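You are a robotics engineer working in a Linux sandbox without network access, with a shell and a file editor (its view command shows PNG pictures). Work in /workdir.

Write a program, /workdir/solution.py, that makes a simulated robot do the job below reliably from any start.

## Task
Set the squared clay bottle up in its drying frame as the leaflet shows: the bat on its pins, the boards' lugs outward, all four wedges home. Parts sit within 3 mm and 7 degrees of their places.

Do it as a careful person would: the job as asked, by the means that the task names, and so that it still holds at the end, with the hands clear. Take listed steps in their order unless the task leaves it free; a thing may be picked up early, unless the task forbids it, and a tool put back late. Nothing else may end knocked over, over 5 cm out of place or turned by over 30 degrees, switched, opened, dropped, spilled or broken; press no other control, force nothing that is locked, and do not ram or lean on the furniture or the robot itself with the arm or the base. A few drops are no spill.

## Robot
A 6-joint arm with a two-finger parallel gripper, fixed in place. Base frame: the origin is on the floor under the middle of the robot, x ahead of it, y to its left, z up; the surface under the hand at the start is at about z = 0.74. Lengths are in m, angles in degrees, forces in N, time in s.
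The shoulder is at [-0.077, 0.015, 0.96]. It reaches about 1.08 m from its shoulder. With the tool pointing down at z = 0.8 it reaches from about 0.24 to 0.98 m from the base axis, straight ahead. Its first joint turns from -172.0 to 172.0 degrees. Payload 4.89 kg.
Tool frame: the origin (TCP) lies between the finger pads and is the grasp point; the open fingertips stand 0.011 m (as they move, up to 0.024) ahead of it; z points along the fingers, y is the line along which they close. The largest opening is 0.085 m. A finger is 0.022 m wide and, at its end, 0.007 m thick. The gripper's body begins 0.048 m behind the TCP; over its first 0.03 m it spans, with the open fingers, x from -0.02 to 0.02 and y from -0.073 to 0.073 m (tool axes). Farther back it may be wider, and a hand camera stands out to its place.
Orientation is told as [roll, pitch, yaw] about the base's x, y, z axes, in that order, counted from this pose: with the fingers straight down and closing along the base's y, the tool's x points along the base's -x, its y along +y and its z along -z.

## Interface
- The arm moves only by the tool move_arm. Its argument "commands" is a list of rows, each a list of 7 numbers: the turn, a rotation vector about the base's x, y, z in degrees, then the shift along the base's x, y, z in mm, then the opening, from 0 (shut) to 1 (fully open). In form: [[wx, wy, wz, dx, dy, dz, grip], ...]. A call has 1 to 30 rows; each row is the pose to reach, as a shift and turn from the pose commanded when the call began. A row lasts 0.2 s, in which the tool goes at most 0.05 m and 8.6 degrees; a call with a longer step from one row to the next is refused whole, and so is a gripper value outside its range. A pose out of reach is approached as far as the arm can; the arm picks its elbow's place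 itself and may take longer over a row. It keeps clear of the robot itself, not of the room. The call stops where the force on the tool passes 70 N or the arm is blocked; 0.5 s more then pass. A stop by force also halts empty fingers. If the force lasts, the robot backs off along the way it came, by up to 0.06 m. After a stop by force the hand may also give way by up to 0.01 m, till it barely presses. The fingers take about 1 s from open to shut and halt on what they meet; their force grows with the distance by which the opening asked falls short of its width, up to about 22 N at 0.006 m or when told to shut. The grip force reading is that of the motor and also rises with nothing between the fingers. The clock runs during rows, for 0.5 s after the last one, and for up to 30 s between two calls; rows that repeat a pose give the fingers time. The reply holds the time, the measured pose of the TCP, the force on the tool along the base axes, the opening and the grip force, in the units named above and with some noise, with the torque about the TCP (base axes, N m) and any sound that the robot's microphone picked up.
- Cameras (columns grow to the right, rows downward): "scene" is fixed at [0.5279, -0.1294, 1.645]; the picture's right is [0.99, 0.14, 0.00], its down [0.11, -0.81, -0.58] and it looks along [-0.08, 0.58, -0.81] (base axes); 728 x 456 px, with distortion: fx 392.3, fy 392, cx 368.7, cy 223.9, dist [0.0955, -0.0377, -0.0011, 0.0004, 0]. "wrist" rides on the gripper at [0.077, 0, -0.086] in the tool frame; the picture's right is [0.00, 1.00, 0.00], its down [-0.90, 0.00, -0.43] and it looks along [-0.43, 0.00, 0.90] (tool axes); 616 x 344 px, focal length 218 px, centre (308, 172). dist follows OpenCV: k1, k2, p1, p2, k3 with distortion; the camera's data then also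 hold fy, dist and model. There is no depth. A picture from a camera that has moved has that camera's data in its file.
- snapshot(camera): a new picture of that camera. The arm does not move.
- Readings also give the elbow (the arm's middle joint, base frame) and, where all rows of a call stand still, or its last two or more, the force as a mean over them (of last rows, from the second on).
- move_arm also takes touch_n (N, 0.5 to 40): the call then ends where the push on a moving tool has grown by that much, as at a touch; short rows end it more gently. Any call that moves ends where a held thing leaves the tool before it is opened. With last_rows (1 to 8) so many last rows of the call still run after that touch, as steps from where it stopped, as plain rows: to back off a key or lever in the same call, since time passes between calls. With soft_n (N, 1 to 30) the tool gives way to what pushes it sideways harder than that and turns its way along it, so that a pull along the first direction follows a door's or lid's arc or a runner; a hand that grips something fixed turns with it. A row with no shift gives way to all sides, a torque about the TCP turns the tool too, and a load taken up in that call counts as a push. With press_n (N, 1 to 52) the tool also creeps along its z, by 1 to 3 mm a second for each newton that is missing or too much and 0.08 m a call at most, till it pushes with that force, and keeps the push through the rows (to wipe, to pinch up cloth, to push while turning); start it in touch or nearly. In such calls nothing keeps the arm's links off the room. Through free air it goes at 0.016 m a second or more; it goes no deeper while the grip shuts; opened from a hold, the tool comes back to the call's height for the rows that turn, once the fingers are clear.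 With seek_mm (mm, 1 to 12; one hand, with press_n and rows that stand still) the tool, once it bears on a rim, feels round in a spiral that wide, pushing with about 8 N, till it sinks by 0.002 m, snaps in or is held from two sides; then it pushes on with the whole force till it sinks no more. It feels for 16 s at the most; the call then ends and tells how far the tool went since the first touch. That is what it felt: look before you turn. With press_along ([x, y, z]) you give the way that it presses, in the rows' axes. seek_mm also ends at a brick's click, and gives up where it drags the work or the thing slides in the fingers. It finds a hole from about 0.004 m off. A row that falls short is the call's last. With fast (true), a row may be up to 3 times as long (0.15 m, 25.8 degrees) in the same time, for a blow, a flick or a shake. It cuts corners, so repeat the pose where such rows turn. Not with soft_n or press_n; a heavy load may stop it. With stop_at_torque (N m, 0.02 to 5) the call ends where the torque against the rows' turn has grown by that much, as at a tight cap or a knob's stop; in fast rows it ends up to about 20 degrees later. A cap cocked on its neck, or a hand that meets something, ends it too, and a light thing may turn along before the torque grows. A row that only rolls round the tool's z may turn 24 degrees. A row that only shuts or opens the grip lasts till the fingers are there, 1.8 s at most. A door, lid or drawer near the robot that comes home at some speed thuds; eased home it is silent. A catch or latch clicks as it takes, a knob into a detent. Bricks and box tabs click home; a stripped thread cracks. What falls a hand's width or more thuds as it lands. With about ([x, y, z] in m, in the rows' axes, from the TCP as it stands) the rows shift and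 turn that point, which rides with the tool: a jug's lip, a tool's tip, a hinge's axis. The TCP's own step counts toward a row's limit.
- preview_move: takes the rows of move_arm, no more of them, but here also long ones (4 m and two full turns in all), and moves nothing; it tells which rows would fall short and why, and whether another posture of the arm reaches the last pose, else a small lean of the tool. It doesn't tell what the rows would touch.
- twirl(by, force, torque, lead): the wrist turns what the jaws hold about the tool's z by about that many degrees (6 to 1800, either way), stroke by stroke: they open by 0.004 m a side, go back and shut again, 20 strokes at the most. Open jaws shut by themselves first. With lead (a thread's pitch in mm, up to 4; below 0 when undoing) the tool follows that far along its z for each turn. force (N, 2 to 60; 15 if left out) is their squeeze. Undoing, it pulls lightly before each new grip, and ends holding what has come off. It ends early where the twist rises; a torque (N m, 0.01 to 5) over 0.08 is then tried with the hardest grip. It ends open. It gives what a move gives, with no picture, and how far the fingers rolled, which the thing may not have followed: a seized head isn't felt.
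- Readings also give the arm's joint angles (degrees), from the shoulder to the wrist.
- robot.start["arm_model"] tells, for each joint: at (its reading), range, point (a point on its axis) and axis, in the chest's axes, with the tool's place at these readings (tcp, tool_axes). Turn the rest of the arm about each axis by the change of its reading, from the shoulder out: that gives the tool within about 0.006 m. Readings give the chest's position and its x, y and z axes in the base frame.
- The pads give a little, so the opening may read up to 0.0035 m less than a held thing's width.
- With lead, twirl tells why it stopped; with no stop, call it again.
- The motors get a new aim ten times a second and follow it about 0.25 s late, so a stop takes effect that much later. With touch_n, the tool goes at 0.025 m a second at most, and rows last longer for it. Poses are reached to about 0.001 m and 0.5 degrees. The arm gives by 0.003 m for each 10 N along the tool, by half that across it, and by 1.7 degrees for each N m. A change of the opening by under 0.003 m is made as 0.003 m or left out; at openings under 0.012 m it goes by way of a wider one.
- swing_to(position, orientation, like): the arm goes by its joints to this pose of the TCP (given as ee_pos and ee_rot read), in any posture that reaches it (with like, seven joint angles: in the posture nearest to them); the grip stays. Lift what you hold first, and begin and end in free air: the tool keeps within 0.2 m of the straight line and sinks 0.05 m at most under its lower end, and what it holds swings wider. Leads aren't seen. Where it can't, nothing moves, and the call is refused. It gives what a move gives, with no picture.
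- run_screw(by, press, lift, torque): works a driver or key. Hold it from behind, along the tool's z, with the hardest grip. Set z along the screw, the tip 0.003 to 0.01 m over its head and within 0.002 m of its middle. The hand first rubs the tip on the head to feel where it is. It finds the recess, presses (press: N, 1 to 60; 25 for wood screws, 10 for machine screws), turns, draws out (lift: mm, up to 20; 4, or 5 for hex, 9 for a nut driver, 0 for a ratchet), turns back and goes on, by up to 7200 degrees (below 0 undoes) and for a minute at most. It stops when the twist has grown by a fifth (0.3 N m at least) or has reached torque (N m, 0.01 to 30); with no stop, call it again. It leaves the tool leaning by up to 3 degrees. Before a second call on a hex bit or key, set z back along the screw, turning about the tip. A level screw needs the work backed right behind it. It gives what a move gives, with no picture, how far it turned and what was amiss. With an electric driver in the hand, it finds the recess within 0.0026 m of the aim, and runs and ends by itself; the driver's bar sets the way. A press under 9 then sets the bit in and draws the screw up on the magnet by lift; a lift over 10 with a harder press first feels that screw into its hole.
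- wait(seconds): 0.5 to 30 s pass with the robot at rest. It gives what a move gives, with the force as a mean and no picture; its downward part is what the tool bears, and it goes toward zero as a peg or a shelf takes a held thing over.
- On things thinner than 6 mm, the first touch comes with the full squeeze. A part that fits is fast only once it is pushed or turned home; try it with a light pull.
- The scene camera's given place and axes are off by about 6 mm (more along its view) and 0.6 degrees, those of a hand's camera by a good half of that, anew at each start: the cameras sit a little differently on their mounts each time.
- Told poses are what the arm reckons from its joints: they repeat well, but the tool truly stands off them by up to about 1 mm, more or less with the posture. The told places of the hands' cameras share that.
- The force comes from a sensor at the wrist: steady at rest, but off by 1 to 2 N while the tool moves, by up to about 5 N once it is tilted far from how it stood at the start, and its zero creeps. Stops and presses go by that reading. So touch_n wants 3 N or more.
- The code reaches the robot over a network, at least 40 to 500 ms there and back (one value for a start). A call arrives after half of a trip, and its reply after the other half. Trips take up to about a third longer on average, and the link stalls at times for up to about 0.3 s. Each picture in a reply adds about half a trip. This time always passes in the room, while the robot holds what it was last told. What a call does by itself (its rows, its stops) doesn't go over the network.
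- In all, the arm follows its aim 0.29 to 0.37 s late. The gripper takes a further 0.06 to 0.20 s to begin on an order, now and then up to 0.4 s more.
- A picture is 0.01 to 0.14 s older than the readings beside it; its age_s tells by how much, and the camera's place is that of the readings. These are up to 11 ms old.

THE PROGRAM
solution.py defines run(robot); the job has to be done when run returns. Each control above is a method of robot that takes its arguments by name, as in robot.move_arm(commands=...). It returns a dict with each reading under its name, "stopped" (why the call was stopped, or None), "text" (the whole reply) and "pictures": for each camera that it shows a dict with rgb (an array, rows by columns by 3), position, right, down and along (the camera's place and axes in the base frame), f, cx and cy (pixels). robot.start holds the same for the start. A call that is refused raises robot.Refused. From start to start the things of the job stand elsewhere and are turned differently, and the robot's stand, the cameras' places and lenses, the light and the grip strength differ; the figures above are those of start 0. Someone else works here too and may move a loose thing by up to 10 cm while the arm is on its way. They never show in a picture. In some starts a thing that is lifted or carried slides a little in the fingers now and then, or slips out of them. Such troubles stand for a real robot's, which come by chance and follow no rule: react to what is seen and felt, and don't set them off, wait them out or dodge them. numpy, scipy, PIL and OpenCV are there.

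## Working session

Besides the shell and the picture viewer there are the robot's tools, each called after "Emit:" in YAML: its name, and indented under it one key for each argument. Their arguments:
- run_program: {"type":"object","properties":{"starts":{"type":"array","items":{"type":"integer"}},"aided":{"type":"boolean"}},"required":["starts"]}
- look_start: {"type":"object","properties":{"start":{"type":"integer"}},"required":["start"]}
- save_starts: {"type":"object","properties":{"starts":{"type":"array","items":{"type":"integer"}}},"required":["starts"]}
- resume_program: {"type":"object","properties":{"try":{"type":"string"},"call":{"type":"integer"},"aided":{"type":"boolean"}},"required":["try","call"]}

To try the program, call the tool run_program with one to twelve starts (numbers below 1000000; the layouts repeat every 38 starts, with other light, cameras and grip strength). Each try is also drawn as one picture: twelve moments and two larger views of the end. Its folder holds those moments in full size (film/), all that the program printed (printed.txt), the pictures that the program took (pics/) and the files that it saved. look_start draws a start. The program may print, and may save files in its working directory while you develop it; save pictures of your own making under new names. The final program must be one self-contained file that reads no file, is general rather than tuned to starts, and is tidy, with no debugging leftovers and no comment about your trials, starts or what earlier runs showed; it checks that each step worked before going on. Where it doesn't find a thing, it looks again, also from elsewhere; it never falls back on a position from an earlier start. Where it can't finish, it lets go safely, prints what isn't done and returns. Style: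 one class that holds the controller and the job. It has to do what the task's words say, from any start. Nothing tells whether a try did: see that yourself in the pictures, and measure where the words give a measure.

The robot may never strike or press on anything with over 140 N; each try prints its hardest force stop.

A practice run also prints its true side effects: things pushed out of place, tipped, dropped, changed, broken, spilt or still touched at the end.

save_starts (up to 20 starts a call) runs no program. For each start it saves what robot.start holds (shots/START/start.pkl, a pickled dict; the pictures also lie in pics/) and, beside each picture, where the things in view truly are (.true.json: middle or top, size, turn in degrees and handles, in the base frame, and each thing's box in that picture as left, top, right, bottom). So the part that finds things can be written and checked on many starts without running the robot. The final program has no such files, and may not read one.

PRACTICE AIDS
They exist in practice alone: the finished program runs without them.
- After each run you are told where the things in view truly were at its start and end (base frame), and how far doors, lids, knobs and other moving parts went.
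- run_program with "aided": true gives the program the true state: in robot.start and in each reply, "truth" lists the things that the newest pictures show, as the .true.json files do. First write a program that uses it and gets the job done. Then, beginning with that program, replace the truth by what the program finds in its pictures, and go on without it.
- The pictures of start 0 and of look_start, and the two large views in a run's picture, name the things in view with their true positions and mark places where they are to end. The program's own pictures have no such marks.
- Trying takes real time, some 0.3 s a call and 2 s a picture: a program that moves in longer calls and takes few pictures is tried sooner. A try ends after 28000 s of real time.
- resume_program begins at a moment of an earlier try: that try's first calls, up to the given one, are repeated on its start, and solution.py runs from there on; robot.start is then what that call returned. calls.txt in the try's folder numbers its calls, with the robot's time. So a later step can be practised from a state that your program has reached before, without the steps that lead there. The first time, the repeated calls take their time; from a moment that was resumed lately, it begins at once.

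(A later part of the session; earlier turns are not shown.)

```bash
cd /workdir; cat src/c_fit.py; sed -n 1,200p src/d_find.py
```

```text
# ---------------------------------------------------------------- fitting shapes to pictures

def middle(thing):
    return placed(thing.pose, thing.shape.middle[None])[0]


def blocked(shape, points, eye):
    """Which points the shape hides from the eye, all in the shape's frame."""
    near = shape.planes[:, :3] @ points.T + shape.planes[:, 3:]
    far = shape.planes[:, :3] @ eye[:, None] + shape.planes[:, 3:]
    crossing = near / np.where(near == far, 1e-9, near - far)
    enter = np.maximum.reduceat(np.where(near > 0, np.where(far > 0, 2.0, crossing), 0.0), shape.first)
    leave = np.minimum.reduceat(np.where(far > 0, crossing, 1.0), shape.first)
    return (enter < leave).any(0)


def outline(thing, picture, others=(), spacing=1.6):
    """The points on a thing's edges that this picture should show, with their pixels and normals there."""
    shape, eye = thing.shape, picture.camera[:3, 3]
    own_eye = placed(inv(thing.pose), eye[None])[0]
    sight = own_eye - shape.points
    one, other = (sight * shape.one).sum(1) > 0, (sight * shape.other).sum(1) > 0
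    index = np.flatnonzero(np.where(shape.sharp, one | other, one != other))
    scale = picture.f / norm(own_eye - shape.middle)
    index = index[:int(len(index) * min(1.0, shape.pitch * scale / spacing))]
    points = placed(thing.pose, shape.points[index])
    pixels, depth = project(picture, points)
    along = project(picture, points + shape.along[index] @ thing.pose[:3, :3].T)[0] - pixels
    cell = np.clip(pixels.round().astype(int), 0, np.array(picture.usable.shape[::-1]) - 1)
    long_enough = norm(along, axis=1) * depth > (0.12 + 0.06 * (index % 4)) * picture.f
    keep = (picture.usable[cell[:, 1], cell[:, 0]] > 0) & long_enough & (points[:, 2] > TABLE - 6)
    if keep.any():
        keep[keep] = ~blocked(shape, shape.lifted[index[keep]], own_eye)
    ray = unit(middle(thing) - eye)
    for rival in others:
        if rival is not thing and keep.any() and \
                norm(np.cross(middle(rival) - eye, ray)) < rival.shape.radius + shape.radius:
            back = inv(rival.pose)
            starts = points[keep] + unit(eye - points[keep])
            keep[keep] = ~blocked(rival.shape, placed(back, starts), placed(back, eye[None])[0])
    return Record(picture=picture, index=index[keep], pixels=pixels[keep],
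                  normals=unit(along[keep])[:, ::-1] * [1, -1])


def slopes(picture):
    """The picture's layers of colour gradients, each with the steepness from which on one counts as an edge."""
    if picture.slopes is None:
        rgb = blur(picture.rgb.astype(np.float32), 0.7)
        dx, dy = (cv2.Sobel(rgb, -1, k, 1 - k, scale=1 / 8) for k in (1, 0))
        light = blur(rgb.mean(2), 4.0) + 25
        grain = np.median((np.sqrt((dx ** 2 + dy ** 2).sum(2)) / light)[picture.usable > 0])
        picture.slopes = [Record(dx=dx, dy=dy, edge=light * (0.012 + 1.8 * grain))]
    return picture.slopes


def overlaid(pictures):
    """The last picture, with only those edges that most of them share: of a held thing, not of what passes behind."""
    return Record(**{**vars(pictures[-1]), "slopes": [layer for picture in pictures for layer in slopes(picture)]})


def snap_to_edges(seen, reach):
    """For each outline point: how far along its normal the likeliest edge lies, and how much like an edge that is."""
    steps = np.arange(-reach - 0.5, reach + 0.6, 0.5)
    normal = seen.normals[:, None, :].astype(np.float32)
    spots = seen.pixels[:, None] + steps[:, None] * normal
    profiles = []
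    for layer in slopes(seen.picture):
        dx, dy = sample(layer.dx, spots), sample(layer.dy, spots)
        across = norm(dx * normal[..., :1] + dy * normal[..., 1:], axis=2)
        askew = norm(dx * normal[..., 1:] - dy * normal[..., :1], axis=2)
        profiles.append([across, np.maximum(across - askew, 0)] / sample(layer.edge, seen.pixels[None])[0, :, None])
    across, strength = np.sort(profiles, 0)[(len(profiles) - 1) // 2]
    before, peak, after = across[:, :-2], across[:, 1:-1], across[:, 2:]
    merit = (strength ** 2 / (1 + strength ** 2))[:, 1:-1] * ((peak > before) & (peak >= after))
    best = (np.arange(len(merit)), (merit * np.exp(-0.5 * (steps[1:-1] / reach) ** 2)).argmax(1))
    nudge = 0.25 * (before[best] - after[best]) / np.minimum(before[best] - 2 * peak[best] + after[best], -1e-6)
    return steps[1:-1][best[1]] + np.clip(nudge, -0.25, 0.25), merit[best]


def edge_offsets(thing, picture, others):
    """For each of a thing's edge points, the offset of a clear edge: inf if there is none, nan if out of sight."""
    offsets = np.full(len(thing.shape.points), np.nan)
    for seen in outlines(thing, [picture], others):
        offset, merit = snap_to_edges(seen, 1.5)
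        offsets[seen.index] = np.where(merit > 0.3, offset, np.inf)
    return offsets


def outlines(thing, pictures, others, spacing=1.6):
    return [seen for seen in (outline(thing, picture, others, spacing) for picture in pictures) if len(seen.index) > 3]


def agreement(thing, pictures, others=(), slack=1.0):
    """The share of the expected edge points that are there, and their number."""
    found = (snap_to_edges(seen, 1.5 * slack) for seen in outlines(thing, pictures, others, 1.6 * slack))
    merits = [merit * np.exp(-0.5 * (offset / (0.7 * slack)) ** 2) for offset, merit in found]
    merits = np.concatenate(merits) if merits else np.zeros(0)
    return merits.sum() / (len(merits) + 5), len(merits)


def nudged(pose, pivot, state):
    """A pose, turned and shifted by six numbers along the pivot's axes."""
    return pivot @ shift(*state[3:]) @ turn(*state[:3]) @ inv(pivot) @ pose


def fit(thing, pictures, others, spread, pivot=None, reaches=(5, 3, 2, 1.5)):
    """Moves a thing onto its edges. spread tells how far it may turn and shift along the pivot's axes."""
    pivot = shift(*middle(thing)) if pivot is None else pivot
    start, state = thing.pose, np.zeros(6)
    prior = np.diag(np.asarray(spread, float) ** -2.0)
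    for reach in reaches:
        rows, offsets, merits = [], [], []
        for seen in outlines(thing, pictures, others):
            offset, merit = snap_to_edges(seen, reach)
            picture, points = seen.picture, placed(thing.pose, thing.shape.points[seen.index])
            slant = (seen.normals * (seen.pixels - picture.centre)).sum(1, keepdims=True)
            pull = np.hstack([picture.f * seen.normals, -slant]) / project(picture, points)[1][:, None]
            pull = pull @ picture.camera[:3, :3].T @ pivot[:3, :3]
            lever = placed(inv(pivot), points) - state[3:]
            rows.append(np.hstack([np.radians(np.cross(lever, pull)), pull]))
            offsets.append(offset)
            merits.append(merit)
        if not rows:
            break
        rows, offsets, merits = np.concatenate(rows), np.concatenate(offsets), np.concatenate(merits)
        step = np.zeros(6)
        for scale in (reach, reach / 2, reach / 3, reach / 4):
            weights = merits / (1 + ((offsets - rows @ step) / scale) ** 2)
            step = np.linalg.solve(rows.T @ (rows * weights[:, None]) + prior,
                                   rows.T @ (offsets * weights) - prior @ state)
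        state += step
        thing.pose = nudged(start, pivot, state)
    return agreement(thing, pictures, others)[0]


# ---------------------------------------------------------------- finding things

def tones(picture):
    """Brightness, redness and blueness of each pixel, as logarithms."""
    red, green, blue = np.log(blur(picture.rgb.astype(np.float32), 0.8) + 8).transpose(2, 0, 1)
    return np.dstack([(red + green + blue) / 3, red - green, blue - red])


def tint(thing, pictures):
    """A thing's median tones, less those of the table around it."""
    found = []
    around = middle(thing) * [1, 1, 0] + np.concatenate([ring(r, TABLE) for r in (60, 100, 140, 180)])
    for picture in pictures:
        both = []
        for points in (placed(thing.pose, thing.shape.inner), around):
            pixels = project(picture, points)[0][None]
            usable = sample(picture.usable, pixels, cv2.INTER_NEAREST)[0] > 0
            both.append(sample(picture.tones, pixels)[0, usable])
        if min(map(len, both)) > 10:
            found.append(np.median(both[0], 0) - np.median(both[1], 0))
    return np.median(found, 0) if found else np.zeros(3)


def edge_directions(pictures, grid):
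    """Where the pictures agree on edges at the grid's height: a complex number of twice the normal's angle."""
    total, count = 0.0, 0.7
    for picture in pictures:
        image, valid = from_above(picture, picture.tones * np.float32([1.0, 2.0, 1.0]), grid, 56)
        dx, dy = (cv2.Sobel(image, -1, k, 1 - k, scale=1 / 8) for k in (1, 0))
        doubled = (dx * dx - dy * dy).sum(2) + 2j * (dx * dy).sum(2)
        valid = cv2.erode(valid.astype(np.uint8), np.ones((3, 3), np.uint8))
        total, count = total + valid * doubled / (np.abs(doubled) + 0.07 ** 2), count + valid
    field = (total / count).astype(np.complex64)
    field = np.dstack([field.real, field.imag])
    return blur(field, 0.7) - blur(field, 5.0)


def guesses(shape, rest, levels, period, fields, count):
    """Poses at which the shape's level edges, turned about the vertical, match the edge directions best."""
    step, size = fields.step, int(shape.radius / fields.step) + 3
    overhead = Record(camera=shift(z=5000) @ turn(x=180), f=4200.0, centre=np.array([200.0, 200.0]),
                      usable=np.ones((400, 400), np.uint8))
    seen = outline(Record(shape=shape, pose=rest), overhead)
    points, normals = placed(rest, shape.points[seen.index]), seen.normals * [1, -1]
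    layers = [(fields.at(z), np.abs(points[:, 2] - z) < 7) for z in levels]
    yaws = np.linspace(0, period, max(1, int(np.radians(period) * shape.radius / 5)), endpoint=False)
    best, best_yaw = np.full(fields.grid.shape[:2], -1.0, np.float32), np.zeros(fields.grid.shape[:2])
    for yaw in yaws:
        score = 0.0
        for field, use in layers:
            spin = np.exp(1j * np.radians(yaw))
            spots = (points[use, :2] @ [1, 1j]) * spin / step + size * (1 + 1j)
            kernel = np.zeros((2 * size + 1, 2 * size + 1), complex)
            np.add.at(kernel, (spots.imag.round().astype(int), spots.real.round().astype(int)),
                      (normals[use] @ [1, 1j] * spin) ** 2 / sum(use.sum() for _, use in layers))
            score += cv2.filter2D(field[..., 0], -1, kernel.real) + cv2.filter2D(field[..., 1], -1, kernel.imag)
        best_yaw[score > best] = yaw
        best = np.maximum(best, score)
    peaks = np.argwhere(best == cv2.dilate(best, np.ones((9, 9), np.uint8)))
    peaks = peaks[np.argsort(-best[tuple(peaks.T)])[:count]]
    return [shift(*fields.grid[row, col, :2]) @ turn(z=best_yaw[row, col]) @ rest for row, col in peaks]


def edge_fields(pictures, centre, reach, step=3.0):
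    """Edge directions over a square of the table, worked out for each height when it is first asked for."""
    grid = level_grid([centre[0], centre[1], 0.0], reach, step)

    @lru_cache(None)
    def at(z):
        return edge_directions(pictures, grid + np.float32(z * UP))
    return Record(grid=grid, step=step, at=at)


# Spreads of fits: how far a thing may turn about x, y and z, and shift along them.
LEVEL, BEDDED = (0.2, 0.2, 10, 10, 10, 3), (0.02, 0.02, 10, 10, 10, 0.15)
FREE, STANDING = (15, 15, 15, 10, 10, 10), (4, 2, 10, 10, 10, 6)
DOUBTFUL = 0.45
BOARD_MIDDLE = shift(z=BOARD_HEIGHT / 2)
BOARD_FLAT = turn(x=-90) @ inv(BOARD_MIDDLE)
BOARD_FLIPS = [BOARD_MIDDLE @ flip @ inv(BOARD_MIDDLE) for flip in (turn(), turn(y=180), turn(z=180), turn(x=180))]


def rest(pose, levels, period, least, tints, spread=LEVEL, variants=(turn(),), usual=True):
    """A way of resting: the pose over the origin, the heights of its top edges, the turn after which it looks
    the same, the agreement and range of tints that it must show, and the changes from which fits begin."""
    return Record(pose=pose, levels=levels, period=period, least=least, tints=np.array(tints), spread=spread,
                  variants=variants, usual=usual)


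# Ranges of brightness, redness and blueness, against the table's.
WOOD, PALE = [(-0.7, -0.15, -0.25), (0.9, 0.12, 0.35)], [(0.15, -0.22, -0.2), (1.0, 0.06, 0.4)]
GREY, BROWN = [(-1.2, -0.4, 0.08), (0.5, -0.02, 0.9)], [(-1.3, 0.08, -0.9), (-0.05, 0.42, 0.0)]
RED = [(-1.4, 0.35, -2.0), (0.3, 1.4, -0.3)]
BOARD_LEANS = [BOARD_MIDDLE @ shift(y=-rise) @ turn(x=pitch) @ inv(BOARD_MIDDLE)
               for rise, pitch in ((0, 5), (0, -5), (10, 0), (18, 16), (18, -16), (26, 0))]
BOARD_STANDS = [shift(x=x) @ flip for x in (0, 11, -11) for flip in BOARD_FLIPS[::2]]
BOARD_EDGES = [shift(-27, y) @ turn(y=angle) for angle in (0, 90) for y in (5, -5)]
ANY_POSE = rest(None, [], 360, 0.42, [WOOD[0], np.maximum(WOOD[1], PALE[1])], FREE, BOARD_FLIPS[::2])
WEDGE_FLIP = shift(y=6.3) @ turn(z=180) @ shift(y=-6.3)
WEDGE_LIES = [turn(x=90), shift(z=12.6) @ turn(x=-90), shift(z=14) @ turn(y=90), shift(z=14) @ turn(y=-90),
              shift(z=HEAD_HEIGHT) @ turn(x=180)]
TILTS = [turn()] + [turn(*polar(14, azimuth, 0.0)) for azimuth in range(0, 360, 60)]

WHEEL.rests = [rest(shift(z=785), [785], 1, 0.35, GREY)]
BAT.rests = [rest(shift(z=797), [797, 779], 180, 0.38, WOOD)]
BAT.rests += [rest(shift(z=z), [z, z - SLOT_DEPTH], 180, 0.38, WOOD, FREE, TILTS, False) for z in (770, 790, 815)]
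BOTTLE.rests = [rest(shift(z=TABLE + z), [888 + z], 1, 0.3, GREY, LEVEL, [turn(z=yaw) for yaw in (0, 30, 60)], z == 0)
                for z in (0, 57, 72)]
BOTTLE.rests.append(rest(shift(0, 75, TABLE + 28) @ turn(x=90), [770], 360, 0.3, GREY, FREE, usual=False))
COLLAR.rests = [rest(shift(z=TABLE), [756], 90, 0.33, BROWN)]
COLLAR.rests += [rest(shift(z=z), [z + COLLAR_HEIGHT], 90, 0.33, BROWN, FREE, TILTS, False)
                 for z in (755, 780, 890, 912)]
RACK.rests = [rest(shift(z=TABLE), [766], 180, 0.45, WOOD, variants=[shift(y=y) for y in (0, 52, -52)])]
BOARD.rests = [rest(shift(z=z - 3) @ BOARD_FLAT, [z], 180, 0.42, PALE, FREE, BOARD_LEANS, z < 780)
               for z in (753, 772, 795, 818)]
BOARD.rests += [rest(shift(z=z), [z + 115], 180, 0.3, WOOD, STANDING, BOARD_STANDS, z < 780) for z in (743, 796)]
WEDGE.rests = [rest(shift(0, -6.3, z), [z + HEAD_HEIGHT], 180, 0.25, RED, variants=[shift(y=y) for y in (0, 13, -13)],
                    usual=z < 800) for z in (784, 904)]
WEDGE.rests += [rest(shift(z=z) @ WEDGE_LIES[lie], [z + top], 360, 0.3, RED, FREE, (turn(), WEDGE_FLIP), False)
                for z in (TABLE, 787, 810, 905) for lie, top in ((0, 10), (2, 25), (4, 20))]

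# The exact poses in which things rest level; the first few of them are those to put a thing down in.
BOARD.beds = [shift(z=TABLE + 4.73) @ turn(x=-84.4), shift(z=TABLE + 5) @ turn(x=90)] + [
    shift(z=TABLE + z) @ end for z in (0, RACK_FLOOR) for end in BOARD_FLIPS[:2]]
BAT.beds = [shift(z=z) for z in (767, 797, 812)]
BOTTLE.beds = [shift(z=TABLE), shift(z=TABLE + 28) @ turn(x=90)]
COLLAR.beds = RACK.beds = [shift(z=TABLE)]
WEDGE.beds = [shift(z=z) @ lie for z in (TABLE, 784) for lie in WEDGE_LIES] + [shift(z=784)]
BOARD.put_downs, WEDGE.put_downs = BOARD.beds[:3], WEDGE.beds[:4]
BAT.put_downs, BOTTLE.put_downs, COLLAR.put_downs = BAT.beds[:1], BOTTLE.beds[:1], COLLAR.beds
# The turns after which things look nearly the same.
WHEEL.flips = BAT.flips = BOTTLE.flips = COLLAR.flips = RACK.flips = [turn()]
BOARD.flips, WEDGE.flips = BOARD_FLIPS, [turn(), WEDGE_FLIP]


def nearest_pictures(pictures, points, count=7):
    """The nearest pictures that have this point, or these, in view."""
    def shows(picture):
        return sample(picture.usable, project(picture, points)[0].reshape(1, -1, 2), cv2.INTER_NEAREST).all()
    return sorted(filter(shows, pictures), key=lambda picture: norm(picture.camera[:3, 3] - points))[:count]


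def best_fit(shape, poses, pictures, others, spread, pivot=None):
    """The best of the fits that begin at these poses."""
    trials = [Record(shape=shape, pose=pose) for pose in poses]
    best = trials[0] if len(trials) == 1 else max(
        trials, key=lambda trial: fit(trial, pictures, others, spread, pivot, reaches=(6, 3.5, 2)))
    best.score = fit(best, pictures, others, spread, pivot)
    return best


def coincide(thing, other, share=0.2):
    """Whether two things take up the same room."""
    return (depth_in(other.shape, placed(inv(other.pose) @ thing.pose, thing.shape.inner)) < 1).mean() > share


def tinted(thing, way, pictures, slack=0.0):
    tone = tint(thing, pictures)
    return ((way.tints[0] - slack < tone) & (tone < way.tints[1] + slack)).all()


def way_of(thing):
    """The way of resting that is most like a thing's."""
    def unlike(way):
        return norm(np.abs(way.pose[2, :3]) - np.abs(thing.pose[2, :3]))
    way = min(thing.shape.rests, key=unlike)
    return ANY_POSE if thing.shape is BOARD and unlike(way) > 0.3 else way


def plausible(thing, way, pictures):
    bottom = max(lowest(Record(shape=thing.shape, pose=thing.pose @ flip)) for flip in thing.shape.flips)
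    return thing.score > way.least and bottom > TABLE - max(9.0, 20 * thing.score) and tinted(thing, way, pictures)


def lowest(thing):
    return placed(thing.pose, thing.shape.points)[:, 2].min()


def bedded(thing, bed):
    """The nearest pose to a thing's that differs from bed only by a level shift and a turn about the vertical."""
    spin = thing.pose[:3, :3] @ bed[:3, :3].T
    pose = turn(z=bearing((spin[0, 0] + spin[1, 1], spin[1, 0] - spin[0, 1]))) @ bed
    return shift(*(middle(thing) - placed(pose, thing.shape.middle[None])[0])[:2]) @ pose


def evidence(thing, pictures, others):
    """Edge points that are there count for a pose, those that are missing against it."""
    found = (snap_to_edges(seen, 1.5) for seen in outlines(thing, pictures, others))
    return sum((np.sqrt(merit) * np.exp(-0.5 * offset ** 2) - 0.28).sum() for offset, merit in found)


def settle(thing, pictures, others, trust=0.0):
    """Decides which way round a roughly fitted thing is, and whether it rests level or leans on something.
    The present way round begins with a lead of trust."""
    others = [other for other in others if other is not thing]
    best = []
    for flip in thing.shape.flips:
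        free = Record(shape=thing.shape, pose=thing.pose @ flip, level=False)
```

```bash
cd /workdir; sed -n 200,410p src/d_find.py
```

```text
        free = Record(shape=thing.shape, pose=thing.pose @ flip, level=False)
        fit(free, pictures, others, FREE, reaches=(2.5, 1.5))
        propped = gaps(placed(free.pose, free.shape.points), others).min() < 4
        sunk = max(0.0, TABLE - 3 - lowest(free))
        free.merit = evidence(free, pictures, others) * (0.85 if propped else 0.4) - 10 * sunk
        trials = [free]
        for bed in thing.shape.beds:
            trial = Record(shape=thing.shape, pose=bedded(free, bed), level=True)
            if apart(trial.pose, free.pose)[0] < 14 and norm(middle(trial) - middle(free)) < 9:
                fit(trial, pictures, others, BEDDED, reaches=(4, 2.5, 1.5, 1.5))
                trial.merit = evidence(trial, pictures, others)
                trials.append(trial)
        best.append(max(trials, key=lambda trial: trial.merit))
    best[0].merit += trust
    best.sort(key=lambda trial: -trial.merit)
    thing.pose, thing.level = best[0].pose, best[0].level
    thing.lead = best[0].merit - best[1].merit if best[1:] else np.inf
    thing.score = agreement(thing, pictures, others)[0]


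def orient_wheel(wheel, pictures, others):
    def pins_at(yaw):
        return Record(shape=PINS, pose=wheel.pose @ turn(z=yaw))
    pins = max(map(pins_at, range(0, 180, 2)), key=lambda trial: agreement(trial, pictures, others)[0])
    fit(pins, pictures, others, (0.01, 0.01, 3, 0.1, 0.1, 0.1), reaches=(2, 1.5, 1.5))
    wheel.pose = pins.pose


def follow_stand(stand, pictures, others):
    """Turns or shifts the stand if these pictures clearly speak for that."""
    moves = [turn(z=yaw) for yaw in range(0, 90, 10)] + [shift(*polar(17, side, 0)) for side in range(0, 360, 45)]
    trial = best_fit(STAND, [stand.pose @ move for move in moves], pictures, others, (0.1, 0.1, 5, 3, 3, 0.2))
    if evidence(trial, pictures, others) > evidence(stand, pictures, others) + 30:
        stand.pose = trial.pose


def candidates(shape, way, known, pictures, fields):
    """Fits of a shape in one way of resting, from the best guess on, where the colour is right and nothing known is."""
    for pose in guesses(shape, way.pose, way.levels, way.period, fields, 40):
        starts = [Record(shape=shape, pose=pose @ variant) for variant in way.variants]
        near = nearest_pictures(pictures, middle(starts[0]))
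        if any(tinted(start, way, near, 0.06) and not any(coincide(start, other, 0.6) for other in known)
               for start in starts):
            yield best_fit(shape, [start.pose for start in starts], near, known, way.spread), way, near


def stray_edges(picture, known):
    """The straight edges in a picture that no known thing accounts for, each as the rays to its two ends."""
    free = picture.usable.copy()
    for seen in (outline(thing, picture, known) for thing in known):
        free[tuple(seen.pixels.round().astype(int).T[::-1])] = 0
    ends = cv2.createLineSegmentDetector().detect(picture.rgb[..., 1].copy())[0].reshape(-1, 2, 2)
    spots = np.linspace(ends[:, 0], ends[:, 1], 9, axis=1)
    stray = sample(cv2.erode(free, np.ones((3, 3), np.uint8)), spots, cv2.INTER_NEAREST).mean(1) > 0.4
    return rays_through(picture, ends[stray & (norm(ends[:, 1] - ends[:, 0], axis=1) > 12)])


def stray_lines(pictures, known):
    """The ends of those stray edges above the table on which two pictures agree; the clearest first."""
    def meet(eye, rays, other_eye, other_rays):
        normals = np.cross(other_rays[:, 0], other_rays[:, 1])
        depths = (normals @ (other_eye - eye))[:, None] / np.einsum("iek,jk->ije", rays, normals)
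        return eye + rays[:, None] * depths[..., None]

    def clearness(ends, picture):
        pixels = project(picture, np.linspace(*ends, 12))[0]
        normals = unit(np.gradient(pixels, axis=0))[:, ::-1] * [1, -1]
        return snap_to_edges(Record(picture=picture, pixels=pixels, normals=normals), 1.5)[1].mean()

    lines = []
    for one, other in combinations([(picture.camera[:3, 3], stray_edges(picture, known)) for picture in pictures], 2):
        ends, other_ends = meet(*one, *other), meet(*other, *one).swapaxes(0, 1)
        length, top = norm(ends[:, :, 1] - ends[:, :, 0], axis=2), ends[..., 2].max(2)
        lines += list(ends[(length > 35) & (length < 125) & (norm(ends - other_ends, axis=3).sum(2) < 0.8 * length)
                           & (ends[..., 2].min(2) > TABLE - 5) & (top > TABLE + 6) & (top < TABLE + 220)])
    return sorted(lines, key=lambda ends: -sum(
        clearness(ends, picture) for picture in nearest_pictures(pictures, ends, 4)))


def boards_along(lines, known, pictures):
    """Fits of boards in whatever pose, each with one of its edges on one of these lines."""
    tried = []
    for ends in lines:
        if all(norm(ends.mean(0) - spot) > 12 for spot in tried):
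            tried.append(ends.mean(0))
            near = nearest_pictures(pictures, ends, 4)
            edges = BOARD_EDGES[:4 if norm(ends[1] - ends[0]) < 62 else 2]
            starts = [frame(Rotation.align_vectors(end - begin, UP)[0].as_matrix(), begin)
                      for begin, end in (ends, ends[::-1])]
            trials = [Record(shape=BOARD, pose=start @ turn(z=roll) @ inv(edge))
                      for start, roll, edge in product(starts, range(0, 360, 15), edges)]
            trials = [trial for trial in trials if lowest(trial) > TABLE - 16]
            trials.sort(key=lambda trial: -agreement(trial, near, known, 2.5)[0])
            poses = [trial.pose @ flip for trial in trials[:2] for flip in BOARD_FLIPS]
            if poses:
                yield best_fit(BOARD, poses, near, known, FREE), ANY_POSE, near


def ambiguous(thing):
    """Boards, and things that don't stand upright, look much the same in several poses."""
    return thing.shape is BOARD or thing.pose[2, 2] < 0.9


def shake(thing, pictures, others):
    """Improves a poor fit by fitting anew from poses scattered round it."""
    random = np.random.default_rng(0)
    for flip in islice(cycle(thing.shape.flips), 70):
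        scatter = random.normal(0, (9, 9, 4, 4, 4, 5))
        trial = Record(shape=thing.shape, pose=nudged(thing.pose @ flip, shift(*middle(thing)), scatter))
        trial.score = fit(trial, pictures, others, FREE, reaches=(6, 3.5, 2, 1.5))
        if trial.score > thing.score and not any(coincide(trial, other) for other in others):
            vars(thing).update(vars(trial))


def find(shape, count, known, pictures, fields, unusual=False):
    """Up to count things of this shape that the pictures show besides the known ones."""
    fits = [candidate for way in shape.rests if way.usual or unusual
            for candidate in islice(candidates(shape, way, known, pictures, fields), 2 * count + 2 * way.usual)]
    if unusual and shape is BOARD:
        lines = [ends for ends in stray_lines(pictures, known)
                 if (fields.grid[0, 0] < ends)[:, :2].all() and (ends < fields.grid[-1, -1])[:, :2].all()]
        fits += islice(boards_along(lines, known, pictures), 7 * count)
    hopeful = sorted(((thing, near) for thing, way, near in fits if tinted(thing, way, near)
                      and not any(coincide(thing, other) for other in known)), key=lambda pair: -pair[0].score)
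    if unusual and shape is not RACK and sum(thing.score > DOUBTFUL for thing, near in hopeful) < count:
        for thing, near in hopeful[:8]:
            shake(thing, near, known)
    found = []
    while len(found) < count:
        fitting = [thing for thing, way, near in fits
                   if plausible(thing, way, near) and not any(coincide(thing, other) for other in known + found)]
        if not fitting:
            break
        found.append(max(fitting, key=lambda thing: thing.score))
        for thing, way, near in fits:
            if 0 < norm(middle(thing) - middle(found[-1])) < 2 * shape.radius:
                thing.score = fit(thing, near, known + found, way.spread, reaches=(3, 2, 1.5))
    return found


def rack_of(wedges, pictures, others):
    """The rack that these wedges stand in."""
    poses = [wedges[0].pose @ flip @ shift(0, y, -WEDGE_RACK_HEIGHT) for flip in WEDGE.flips for y in WEDGE_SLOTS]
    spots = np.array([middle(wedge) for wedge in wedges])
    reaches = np.array([np.abs(placed(inv(pose), spots)[:, 1]).max() for pose in poses])
    poses = [pose for pose, reach in zip(poses, reaches) if reach < max(90, reaches.min() + 1)]
    rack = best_fit(WEDGE_RACK, poses, nearest_pictures(pictures, spots.mean(0)), others, (0.1, 0.1, 4, 2, 0.3, 0.5))
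    return Record(**vars(rack), lead=0.0)


def orient_rack(rack, pictures, others):
    """Turns the wedges' rack end for end if the pictures speak for that. Only it shows on which side the blades are."""
    same, turned = (Record(shape=WEDGE_RACK, pose=rack.pose @ flip) for flip in WEDGE.flips)
    for trial in (same, turned):
        fit(trial, pictures, others, (0.1, 0.1, 1, 1, 0.3, 0.5), reaches=(2.5, 1.5))
    lead = min(rack.lead, 15.0) + evidence(same, pictures, others) - evidence(turned, pictures, others)
    rack.pose, rack.lead = turned.pose if lead < 0 else rack.pose, abs(lead)


def off_slot(pose, rack):
    """How far the blade of a wedge at this pose is from the nearest slot of its rack."""
    return min(norm((inv(rack.pose) @ pose @ shift(y=3.15))[:2, 3] - (0, y + 3.15)) for y in WEDGE_SLOTS)


def map_room(pictures, things, centre, step=6.0):
    """Distances to the edge of the bare table, and to whatever else may stand tall: leaflet, pots, walls."""
    grid = level_grid([centre[0], centre[1], TABLE], 800, step)
    layers, weights = [], []
    for picture in pictures:
        bare = np.ones_like(picture.usable)
        for thing in things:
            pixels, depth = project(picture, placed(thing.pose, np.concatenate(thing.shape.solids)))
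            if depth.min() > 30:
                cv2.fillConvexPoly(bare, cv2.convexHull(pixels.round().astype(np.int32)), 0)
        tone, valid = from_above(picture, blur(picture.tones, 2.0), grid, 62)
        valid &= from_above(picture, cv2.erode(bare, np.ones((11, 11), np.uint8)), grid)[0] > 0
        layers.append(tone)
        weights.append(valid * unit(picture.camera[:3, 3] - grid)[..., 2] ** 6)
    layers, weights = np.array(layers), np.array(weights)
    close = norm(grid[..., :2] - centre[:2], axis=2) < 300
    usual = np.median(layers[(weights > 0) & close], 0)
    odd = (norm((layers - usual) * [0.0, 2.0, 1.0], axis=3) > 0.36) | (layers[..., 0] - usual[0] > 0.4)
    wood = ((weights * ~odd).sum(0) > 0.5 * weights.sum(0)).astype(np.uint8)
    for thing in things:
        spots = (placed(thing.pose, np.concatenate(thing.shape.solids))[:, :2] - grid[0, 0, :2]) / step
        footprint = cv2.convexHull(spots.round().astype(np.int32))
        cv2.fillConvexPoly(wood, footprint, 1)
        cv2.polylines(wood, [footprint], True, 1, 7)
    wood = cv2.morphologyEx(wood, cv2.MORPH_OPEN, np.ones((5, 5), np.uint8))
    wood = cv2.morphologyEx(wood, cv2.MORPH_CLOSE, np.ones((7, 7), np.uint8))
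    table = np.zeros_like(wood)
    cv2.drawContours(table, [max(cv2.findContours(wood, cv2.RETR_EXTERNAL, cv2.CHAIN_APPROX_SIMPLE)[0],
                                 key=cv2.contourArea)], 0, 1, -1)
    table = cv2.morphologyEx(table, cv2.MORPH_OPEN, cv2.getStructuringElement(cv2.MORPH_ELLIPSE, (25, 25))) > 0
    in_front = grid[..., :2] @ unit(centre[:2]) < norm(centre[:2]) - 60

    def signed(mask):
        within, without = (cv2.distanceTransform(side.astype(np.uint8), cv2.DIST_L2, 5) for side in (mask, ~mask))
        return step * np.where(mask, within - 0.5, 0.5 - without)
    return Record(corner=grid[0, 0, :2], step=step, inside=signed(table), clear=signed(table | in_front))


def look_up(room, layer, points):
    cells = np.clip(((points[..., :2] - room.corner) / room.step).round().astype(int), 0, len(layer) - 1)
    return layer[cells[..., 1], cells[..., 0]]
```

```bash
cd /workdir; cat src/e_plan.py
```

```text
# ---------------------------------------------------------------- room to move

FAR, TALLEST, ARM_RADIUS = 40.0, 290.0, 56.0


def gaps(points, things, room=None, reach=FAR):
    """Distances of points from the nearest thing and, given a room, from what stands round the bare table."""
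    flat = points.reshape(-1, 3)
    least = np.full(len(flat), reach)
    low = np.flatnonzero(flat[:, 2] < TABLE + TALLEST + reach)
    spots = flat[low]
    if room is not None:
        height = spots[:, 2] - TABLE
        aside = look_up(room, room.clear, spots) + 10 + 0.25 * height
        least[low] = np.minimum(reach, np.maximum(aside, height - TALLEST))
    squares = np.einsum("ij,ij->i", spots, spots)
    for thing in things:
        shape, centre = thing.shape, middle(thing)
        near = np.flatnonzero(squares - spots @ (2 * centre) < (shape.radius + reach) ** 2 - centre @ centre)
        if len(near):
            local = (spots[near] - thing.pose[:3, 3]) @ thing.pose[:3, :3]
            boxed = (np.abs(local - shape.middle) < shape.high - shape.middle + reach).all(1)
            index = low[near[boxed]]
            least[index] = np.minimum(least[index], depth_in(shape, local[boxed]))
    return least.reshape(points.shape[:-1])


def leeway(tools, opening, things, room, load=None):
    """For each tool pose: the joints' slack, the gap to all around, and the height above the table.
    load holds the points of a carried thing, in the tool's frame."""
    tools = np.asarray(tools)
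    arm = posture(tools)
    found = Record(slack=arm.slack.reshape(tools.shape[:-2]), gap=np.full(tools.shape[:-2], -FAR),
                   height=np.zeros(tools.shape[:-2]))
    reached = found.slack > 0
    if reached.any():
        skin = hand_points(round(opening))
        points = placed(tools[reached], skin if load is None else np.concatenate([skin, load]))
        spine = arm.spine[reached.ravel()]
        arm_gap = np.minimum(gaps(spine, things, room, FAR + ARM_RADIUS), spine[..., 2] - TABLE).min(1) - ARM_RADIUS
        found.gap[reached] = np.minimum(gaps(points, things, room).min(1), arm_gap)
        found.height[reached] = points[..., 2].min(1) - TABLE
    return found


def skin_of(shape, pose):
    return placed(pose, shape.points[:260])


def raised(tool, z):
    """The tool at this height, drawn in or pushed out as far as the arm's reach asks."""
    radii = norm(tool[:2, 3]) + np.array(sorted(range(-290, 200, 10), key=abs))
    poses = [frame(tool[:3, :3], polar(radius, bearing(tool[:2, 3]), z)) for radius in radii]
    return poses[int(np.argmax(posture(poses).slack > min(4, posture(tool).slack[0] - 0.5)))]


def route(start, end, measure, margin, floor=0.0):
    """The lowest way up, round the base and down that keeps the margin; failing that, the widest; or None."""
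    def widths(poses):
        found = measure(poses)
        return np.minimum(found.gap, found.height)

    at_ends = np.minimum(widths([start, end]) - 2, margin)
    best, best_spare = None, 3.0 - margin
    for rise, bow in product((0, 20, 45, 75, 110, 160, 220), (0, -90, 90)):
        top = max(start[2, 3], end[2, 3], floor) + rise
        up, over = raised(start, top), raised(end, top)
        legs = line(start, up, 12), arc(up, over, bow), line(over, end, 12)
        path = [pose for leg in legs for pose in leg]
        needed = np.repeat([at_ends[0], margin, at_ends[1]], [len(leg) for leg in legs])
        found = widths(path)
        spare = np.where(found > np.minimum(needed, 3.0), found - needed, -np.inf).min()
        if spare >= 0:
            return path
        if spare > best_spare:
            best, best_spare = path, spare
    return best


# ---------------------------------------------------------------- grasps and places

HOVER, LIFT, SKIM = 50.0, 45.0, 4.0
PRESS_SPOTS = {"board": [(0, 0, 58), (0, 0, 96), (0, 0, 22), (0, 0, 106), (0, 0, 8), (21, 0, 58), (-21, 0, 58)],
               "wedge": [(0, 6, 6), (0, 6, 16), (10, 6, 9), (-10, 6, 9), (0, 2, -9), (0, 1, -22)]}
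FLOOR = Record(shape=None, pose=shift())


def grasps(tips, along, closing, width, opening, cost=0.0, roll=0.0):
    """A grasp with the camera on either side: the fingers come along one way, till their middle is at tips."""
    along, closing = np.array(along, float), np.array(closing, float)
    tool = frame(np.stack([np.cross(closing, along), closing, along], 1), tips) @ turn(x=roll)
    return [Record(tool=tool @ turn(z=side) @ shift(z=-fingertip(width)), width=width, opening=opening, cost=cost)
            for side in (0, 180)]


def upright_grasps(tips, width, opening, turns):
    """Grasps from straight above that close along x, and their copies turned about the thing's z."""
    return [grasp for spin in (turn(z=angle) for angle in turns)
            for grasp in grasps(spin[:3, :3] @ tips, -UP, spin[:3, 0], width, opening)]


def horn_grasps():
    """The collar by one of its horns, for choice with the camera over the collar."""
    found = [grasp for end in (1, -1) for grasp in upright_grasps((46.6, 67 * end, 2.5), 13.8, 25.0, range(0, 360, 90))]
    for grasp in found:
        grasp.cost = 0.7 * (grasp.tool[:2, 0] @ grasp.tool[:2, 3] > 0)
    return found


def top_grasps():
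    """A standing board by its edges, with the hand to the lugs' side."""
    return [grasp for bite, lean, offset in product((22, 16), (0, 9, 18), (8.0, 4.0)) for grasp in grasps(
        (0, offset, BOARD_HEIGHT - bite), turn(x=-lean)[:3, :3] @ -UP, (1, 0, 0), BOARD_WIDTH, 64.0,
        0.03 * lean + 0.1 * (22 - bite) + 0.05 * offset)]


def side_grasps(shape, centre, size, spots, bites, rolls=(0,)):
    """Grasps of a slab of this width and thickness round the centre's z axis, by its edges, from either face, with the
    hand leaning towards its top or its foot. The best spot along it and the best bite come first."""
    found = []
    for face, lean, spot, bite, roll in product((1, -1), (55, 45, 35, 25, 12, 0, -20, -40), spots, bites, rolls):
        sine, cosine = np.sin(np.radians(lean)), np.cos(np.radians(lean))
        tips = (0, face * (bite - size[1] / 2 - 11 * abs(sine)), spot)
        cost = 0.012 * abs(lean - 42) + 0.012 * abs(spot - spots[0]) + 0.09 * (bites[0] - bite) + 0.25 * abs(roll)
        found += grasps(tips, (0, face * cosine, -sine), (1, 0, 0), size[0], size[0] + 10, cost, roll)
    for grasp in found:
        grasp.tool = centre @ grasp.tool
    body, hand = [Record(shape=shape, pose=shift())], hand_points(round(size[0] + 10))
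    return [grasp for grasp in found if gaps(placed(grasp.tool, hand), body, reach=5.0).min() > 1.5]


# The grasps with which things go to their places, and sets of those with which they can be stood up.
BAT.grasps = upright_grasps((0, 0, -6), 56.9, 60.5, [0])
BOTTLE.grasps = upright_grasps((0, 0, 124), 32.0, 52.0, range(0, 180, 30))
COLLAR.grasps = horn_grasps()
WEDGE.grasps = [grasp for lean in (0, 12, 24) for grasp in grasps(
    (0, 13.0, 4), turn(x=-lean)[:3, :3] @ -UP, (1, 0, 0), 28.0, 39.0, 0.1 * lean)]
BOARD.grasps = top_grasps()
BAT.other_grasps = COLLAR.other_grasps = []
BOARD.other_grasps = [
    side_grasps(BOARD, shift(), (BOARD_WIDTH, 10), (86, 72, 100, 56, 38, 22), (15, 11, 8), (0, 7, -7)),
    side_grasps(BOARD, turn(z=90), (10, BOARD_WIDTH), (66, 52, 104), (30, 22))]
WEDGE.other_grasps = [
    side_grasps(WEDGE, shift(y=6.3), (28, 12.6), (6, 10, 14), (16, 10.8, 9)),
    side_grasps(WEDGE, shift(y=6.3) @ turn(z=90), (12.6, 28), (6, 10, 14), (24, 18))]
BOTTLE.other_grasps = [side_grasps(BOTTLE, shift(), (56, 56), (60, 45), (42, 34))]


def place(anchor, pose, way, cost=0.0):
    """Where a thing is to go, in the anchor's frame, and the shifts from there at which it pauses on its way in.
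    The camera has the best view from the side that the thing comes from."""
    return Record(anchor=anchor, pose=pose, way=[shift(*offset) @ pose for offset in way], cost=cost,
                  side=unit(np.array(way[0]) * [1.0, 1.0, 0.0]))


def tightness(found):
    """The cost of small gaps and of joints near their limits, along the last axis of what leeway() gives."""
    gap, slack = found.gap.min(-1), found.slack.min(-1)
    cost = 12 / np.maximum(gap, 0.1) + 3 / (np.maximum(slack, 0) + 1)
    return np.where((gap > 1.5) & (found.height.min(-1) > 1.2), cost, np.inf)


def placing_costs(tool, opening, places, things, room):
    """The cost of each place, for a hand that holds the thing at this tool pose in its frame."""
    ways = [[spot.way[0], spot.way[-1], spot.way[-1] if spot.anchor is FLOOR else spot.pose] for spot in places]
    ways = [[spot.anchor.pose @ pose @ tool for pose in way] for spot, way in zip(places, ways)]
    ways = [way + [way[-1] @ shift(z=-back) for back in (20, HOVER)] for way in ways]
    costs = [spot.cost + norm(spot.side) - (spot.pose @ tool)[:3, 0] @ spot.side for spot in places]
    return tightness(leeway(ways, opening, things, room)) + costs


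def way_out(thing, others):
    """Shifts that take a thing away: straight up, or first out from under whatever is over it. None if neither."""
    points = placed(thing.pose, thing.shape.points[:600])
    over = [other for other in others if other.shape.name in ("wheel", "board", "bottle")]
    allowed = min(gaps(points, over).min() - 1.0, 1.0)
    for reach, rise in ((0, 3), (6, 20), (14, 20), (25, 3), (25, 20), (50, 3), (80, 3)):
        slides = [polar(reach, azimuth, rise) for azimuth in range(0, 360 if reach else 1, 30)]
        ways = [[slide * share for share in (0.2, 0.5, 1)] + [slide + z * UP for z in range(4, 45, 6)]
                for slide in slides]
        widths = gaps(points + np.array(ways)[:, :, None], over).min((1, 2))
        if widths.max() > allowed:
            slide = slides[widths.argmax()]
            return [slide, slide + LIFT * UP] if reach else [LIFT * UP]
    return None


def choose(thing, options, places, things, room):
    """The cheapest grasp and place that the hand has room for, or None."""
    others = [other for other in things if other is not thing]
    out = way_out(thing, others)
    if out is None or not places:
        return None
    tools = thing.pose @ np.array([grasp.tool for grasp in options])
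    possible = np.flatnonzero((tools[:, 2, 2] < -0.3) & (posture(tools).slack > 0))
    costs = np.array([grasp.cost for grasp in options])
    best = None
    for batch in np.array_split(possible[np.argsort(costs[possible])], len(possible) // 60 + 1):
        if len(batch) == 0 or (best and costs[batch].min() > best.cost):
            break
        ways = [[tool @ shift(z=-back) for back in (0, 10, 25, HOVER)] + [shift(*step) @ tool for step in out]
                for tool in tools[batch]]
        taking = costs[batch] + tightness(leeway(ways, options[0].opening, others, room)) + 3.0 * (len(out) - 1)
        for cost, index in sorted(zip(taking, batch)):
            if cost >= (best.cost if best else np.inf):
                break
            totals = cost + placing_costs(options[index].tool, options[index].opening, places, others, room)
            if totals.min() < (best.cost if best else np.inf):
                best = Record(thing=thing, grasp=options[index], places=places, out=out, cost=totals.min())
    return best


def rack_places(shape, things):
    """The free slots of the rack for things of this shape."""
    places = []
    for rack in things:
        if rack.shape is RACK and shape is BOARD:
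            places += [place(rack, shift(0, y, RACK_FLOOR) @ turn(z=way), [(0, 0, 45), (0, 0, 22.5)])
                       for y in RACK_SLOTS for way in (0, 180)]
        if rack.shape is WEDGE_RACK and shape is WEDGE:
            places += [place(rack, shift(0, y + 3.15, WEDGE_RACK_HEIGHT + 4) @ turn(z=90 - 90 * way) @ shift(y=-2.85),
                             [(0, 0, 58), (0, 1.8 * way, 34)]) for y in WEDGE_SLOTS for way in (1, -1)]
    return [spot for spot in places if gaps(skin_of(shape, spot.anchor.pose @ spot.pose),
                                            [thing for thing in things if thing is not spot.anchor]).min() > 8]


def awkwardness(shape, poses, things, room):
    """How tight it would be to take a thing up from each of these poses, by one of its best grasps."""
    best = [grasp for options in [shape.grasps, *shape.other_grasps]
            for grasp in sorted(options, key=lambda option: option.cost)[:8]]
    tools = np.array(poses)[:, None] @ np.array([grasp.tool for grasp in best])
    costs, downward = np.full(tools.shape[:2], 12.0), tools[..., 2, 2] < -0.5
    if downward.any():
        ways = np.stack([tools[downward], tools[downward] @ shift(z=-HOVER)], 1)
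        found = leeway(ways, best[-1].opening, things, room)
        found.height[:] = FAR
        costs[downward] = np.minimum(tightness(found), 12.0)
    return costs.min(1)


def table_places(shape, things, room, near):
    """Free spots of the table that are easy to reach. A lying thing is turned with its top towards the robot."""
    spots = np.array([polar(radius, bearing(near) + aside, TABLE + 8) for radius in range(450, 800, 45)
                      for aside in range(-60, 61, 4)])
    spare = np.minimum(gaps(spots, things, reach=220.0), look_up(room, room.inside, spots) - 30) - shape.radius
    costs = norm(spots - near, axis=1) / 200 + 120 / np.clip(spare + 20, 1, 140)
    places = []
    for _ in range(4):
        spot, cost = spots[costs.argmin()], costs.min()
        if spare[costs.argmin()] > 5:
            for (rank, bed), heading in product(enumerate(shape.put_downs), (0, 50, -50, 100, -100, 155, -155)):
                pose = turn(z=bearing(spot) + 180 + heading - bearing(bed[:, 2])) @ bed
                pose = shift(*(spot - placed(pose, shape.middle[None])[0])[:2]) @ pose
                places.append(place(FLOOR, pose, [(0, 0, 28), (0, 0, 6)], cost + rank / 2 + abs(heading) / 100 - 1))
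        costs[norm(spots - spot, axis=1) < 110] = np.inf
    for spot, cost in zip(places, awkwardness(shape, [spot.pose for spot in places], things, room) if places else []):
        spot.cost += cost
    return places


def poking_tools(spots, things, room):
    """Tool poses that bring the shut fingertips to these spots with room to spare; the upright ones first."""
    tips = np.array([[-11.0, 0, fingertip(0)], [11.0, 0, fingertip(0)]])
    turned = np.array([turn(z=heading) @ turn(y=-lean) @ DOWN @ turn(z=side) for lean, heading, side in product(
        (0, 15, 30, 42, 52, 62, 72), range(0, 360, 20), (0, 180))])
    ends = placed(turned, tips)
    lower = np.where(np.abs(turned[:, 2, :1]) < 0.01, ends.mean(1), ends[np.arange(len(ends)), ends[..., 2].argmin(1)])
    tools = np.tile(turned, (len(spots), 1, 1))
    tools[:, :3, 3] = (spots[:, None] - lower).reshape(-1, 3)
    entries = [shift(z=rise) @ tools @ shift(z=-back) for rise, back in ((0, 0), (SKIM, 0), (SKIM, 20), (SKIM, HOVER))]
    return tools[tightness(leeway(np.stack(entries, 1), 0, things, room)) < np.inf][:40]


def pushes(thing, ways, others, room):
    """Each way with the tools that push a thing along it from behind."""
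    points = placed(thing.pose, thing.shape.points[:600]) - middle(thing)
    for way in ways[:20]:
        ahead, left = unit(way), np.cross(UP, unit(way))
        lanes = [(aside, points[np.abs(points @ left - aside) < 10]) for aside in (0, 8, -8, 17, -17)]
        spots = [middle(thing) * [1, 1, 0] + aside * left + ((lane @ ahead).min() - 16) * ahead
                 for aside, lane in lanes if len(lane) > 12]
        yield way, poking_tools(np.reshape(spots, (-1, 3)) + (lowest(thing) + 3) * UP, others + [thing], room), False


def drags(thing, ways, others, room):
    """Each way with the tools that press on a thing's top to draw it along."""
    spots = placed(thing.pose, np.array(PRESS_SPOTS.get(thing.shape.name, [thing.shape.middle]), float))
    columns = spots[:, None] + np.arange(60, -15, -0.25)[:, None] * UP
    tools = poking_tools(columns[np.arange(len(spots)), (gaps(columns, [thing]) < 0).argmax(1)], others, room)
    for way in ways:
        yield way, tools, True


def drag_plan(thing, things, room, attempt):
    """How shut fingers can push or draw a thing to where there is more room; None if they can't.
    Only a flat board is better drawn than pushed. Each attempt leans to other ways."""
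    others = [other for other in things if other is not thing]
    points = placed(thing.pose, thing.shape.points[:600])
    allowed = min(gaps(points, others).min() - 1.0, 4.0)
    if thing.pose[2, 2] > 0.7 or allowed < -8:
        return None

    ways = np.array([0 * UP] + [polar(reach, azimuth, 0.0) for reach in (40, 80, 120, 170, 230)
                                for azimuth in range(0, 360, 20)])
    ends = points + ways[:, None]
    spare = np.minimum(gaps(ends, others, reach=120.0), look_up(room, room.inside, ends) - 20).min(1)
    overreach = np.maximum(0.0, norm((middle(thing) + ways - SHOULDER)[:, :2], axis=1) - 880)
    awkward = awkwardness(thing.shape, [shift(*way) @ thing.pose for way in ways], others, room)
    merits = spare - overreach - 0.1 * norm(ways, axis=1) - 4 * awkward
    leanings = np.random.default_rng(attempt).normal(0, min(4 * attempt, 20), len(ways))
    ways = [ways[index] for index in np.argsort(leanings - merits) if merits[index] > merits[0] + 5
            and gaps(points + np.linspace(0.05, 1, 20)[:, None, None] * ways[index], others).min() > allowed]
    kinds = (drags, pushes) if thing.shape is BOARD and abs(thing.pose[2, 1]) > 0.85 else (pushes, drags)
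    for way, tools, press in (option for kind in kinds for option in kind(thing, ways, others, room)):
        steps = [shift(*share * way) @ tools for share in (0, 0.15, 0.3, 0.5, 0.75, 1)]
        steps.append(shift(z=SKIM) @ steps[-1] @ shift(z=-HOVER))
        costs = tightness(leeway(np.stack(steps, 1), 0, others, room)) + np.arange(len(tools)) * 0.02
        if costs.min(initial=np.inf) < np.inf:
            return Record(thing=thing, tool=tools[costs.argmin()], way=way, press=press)
    return None
```

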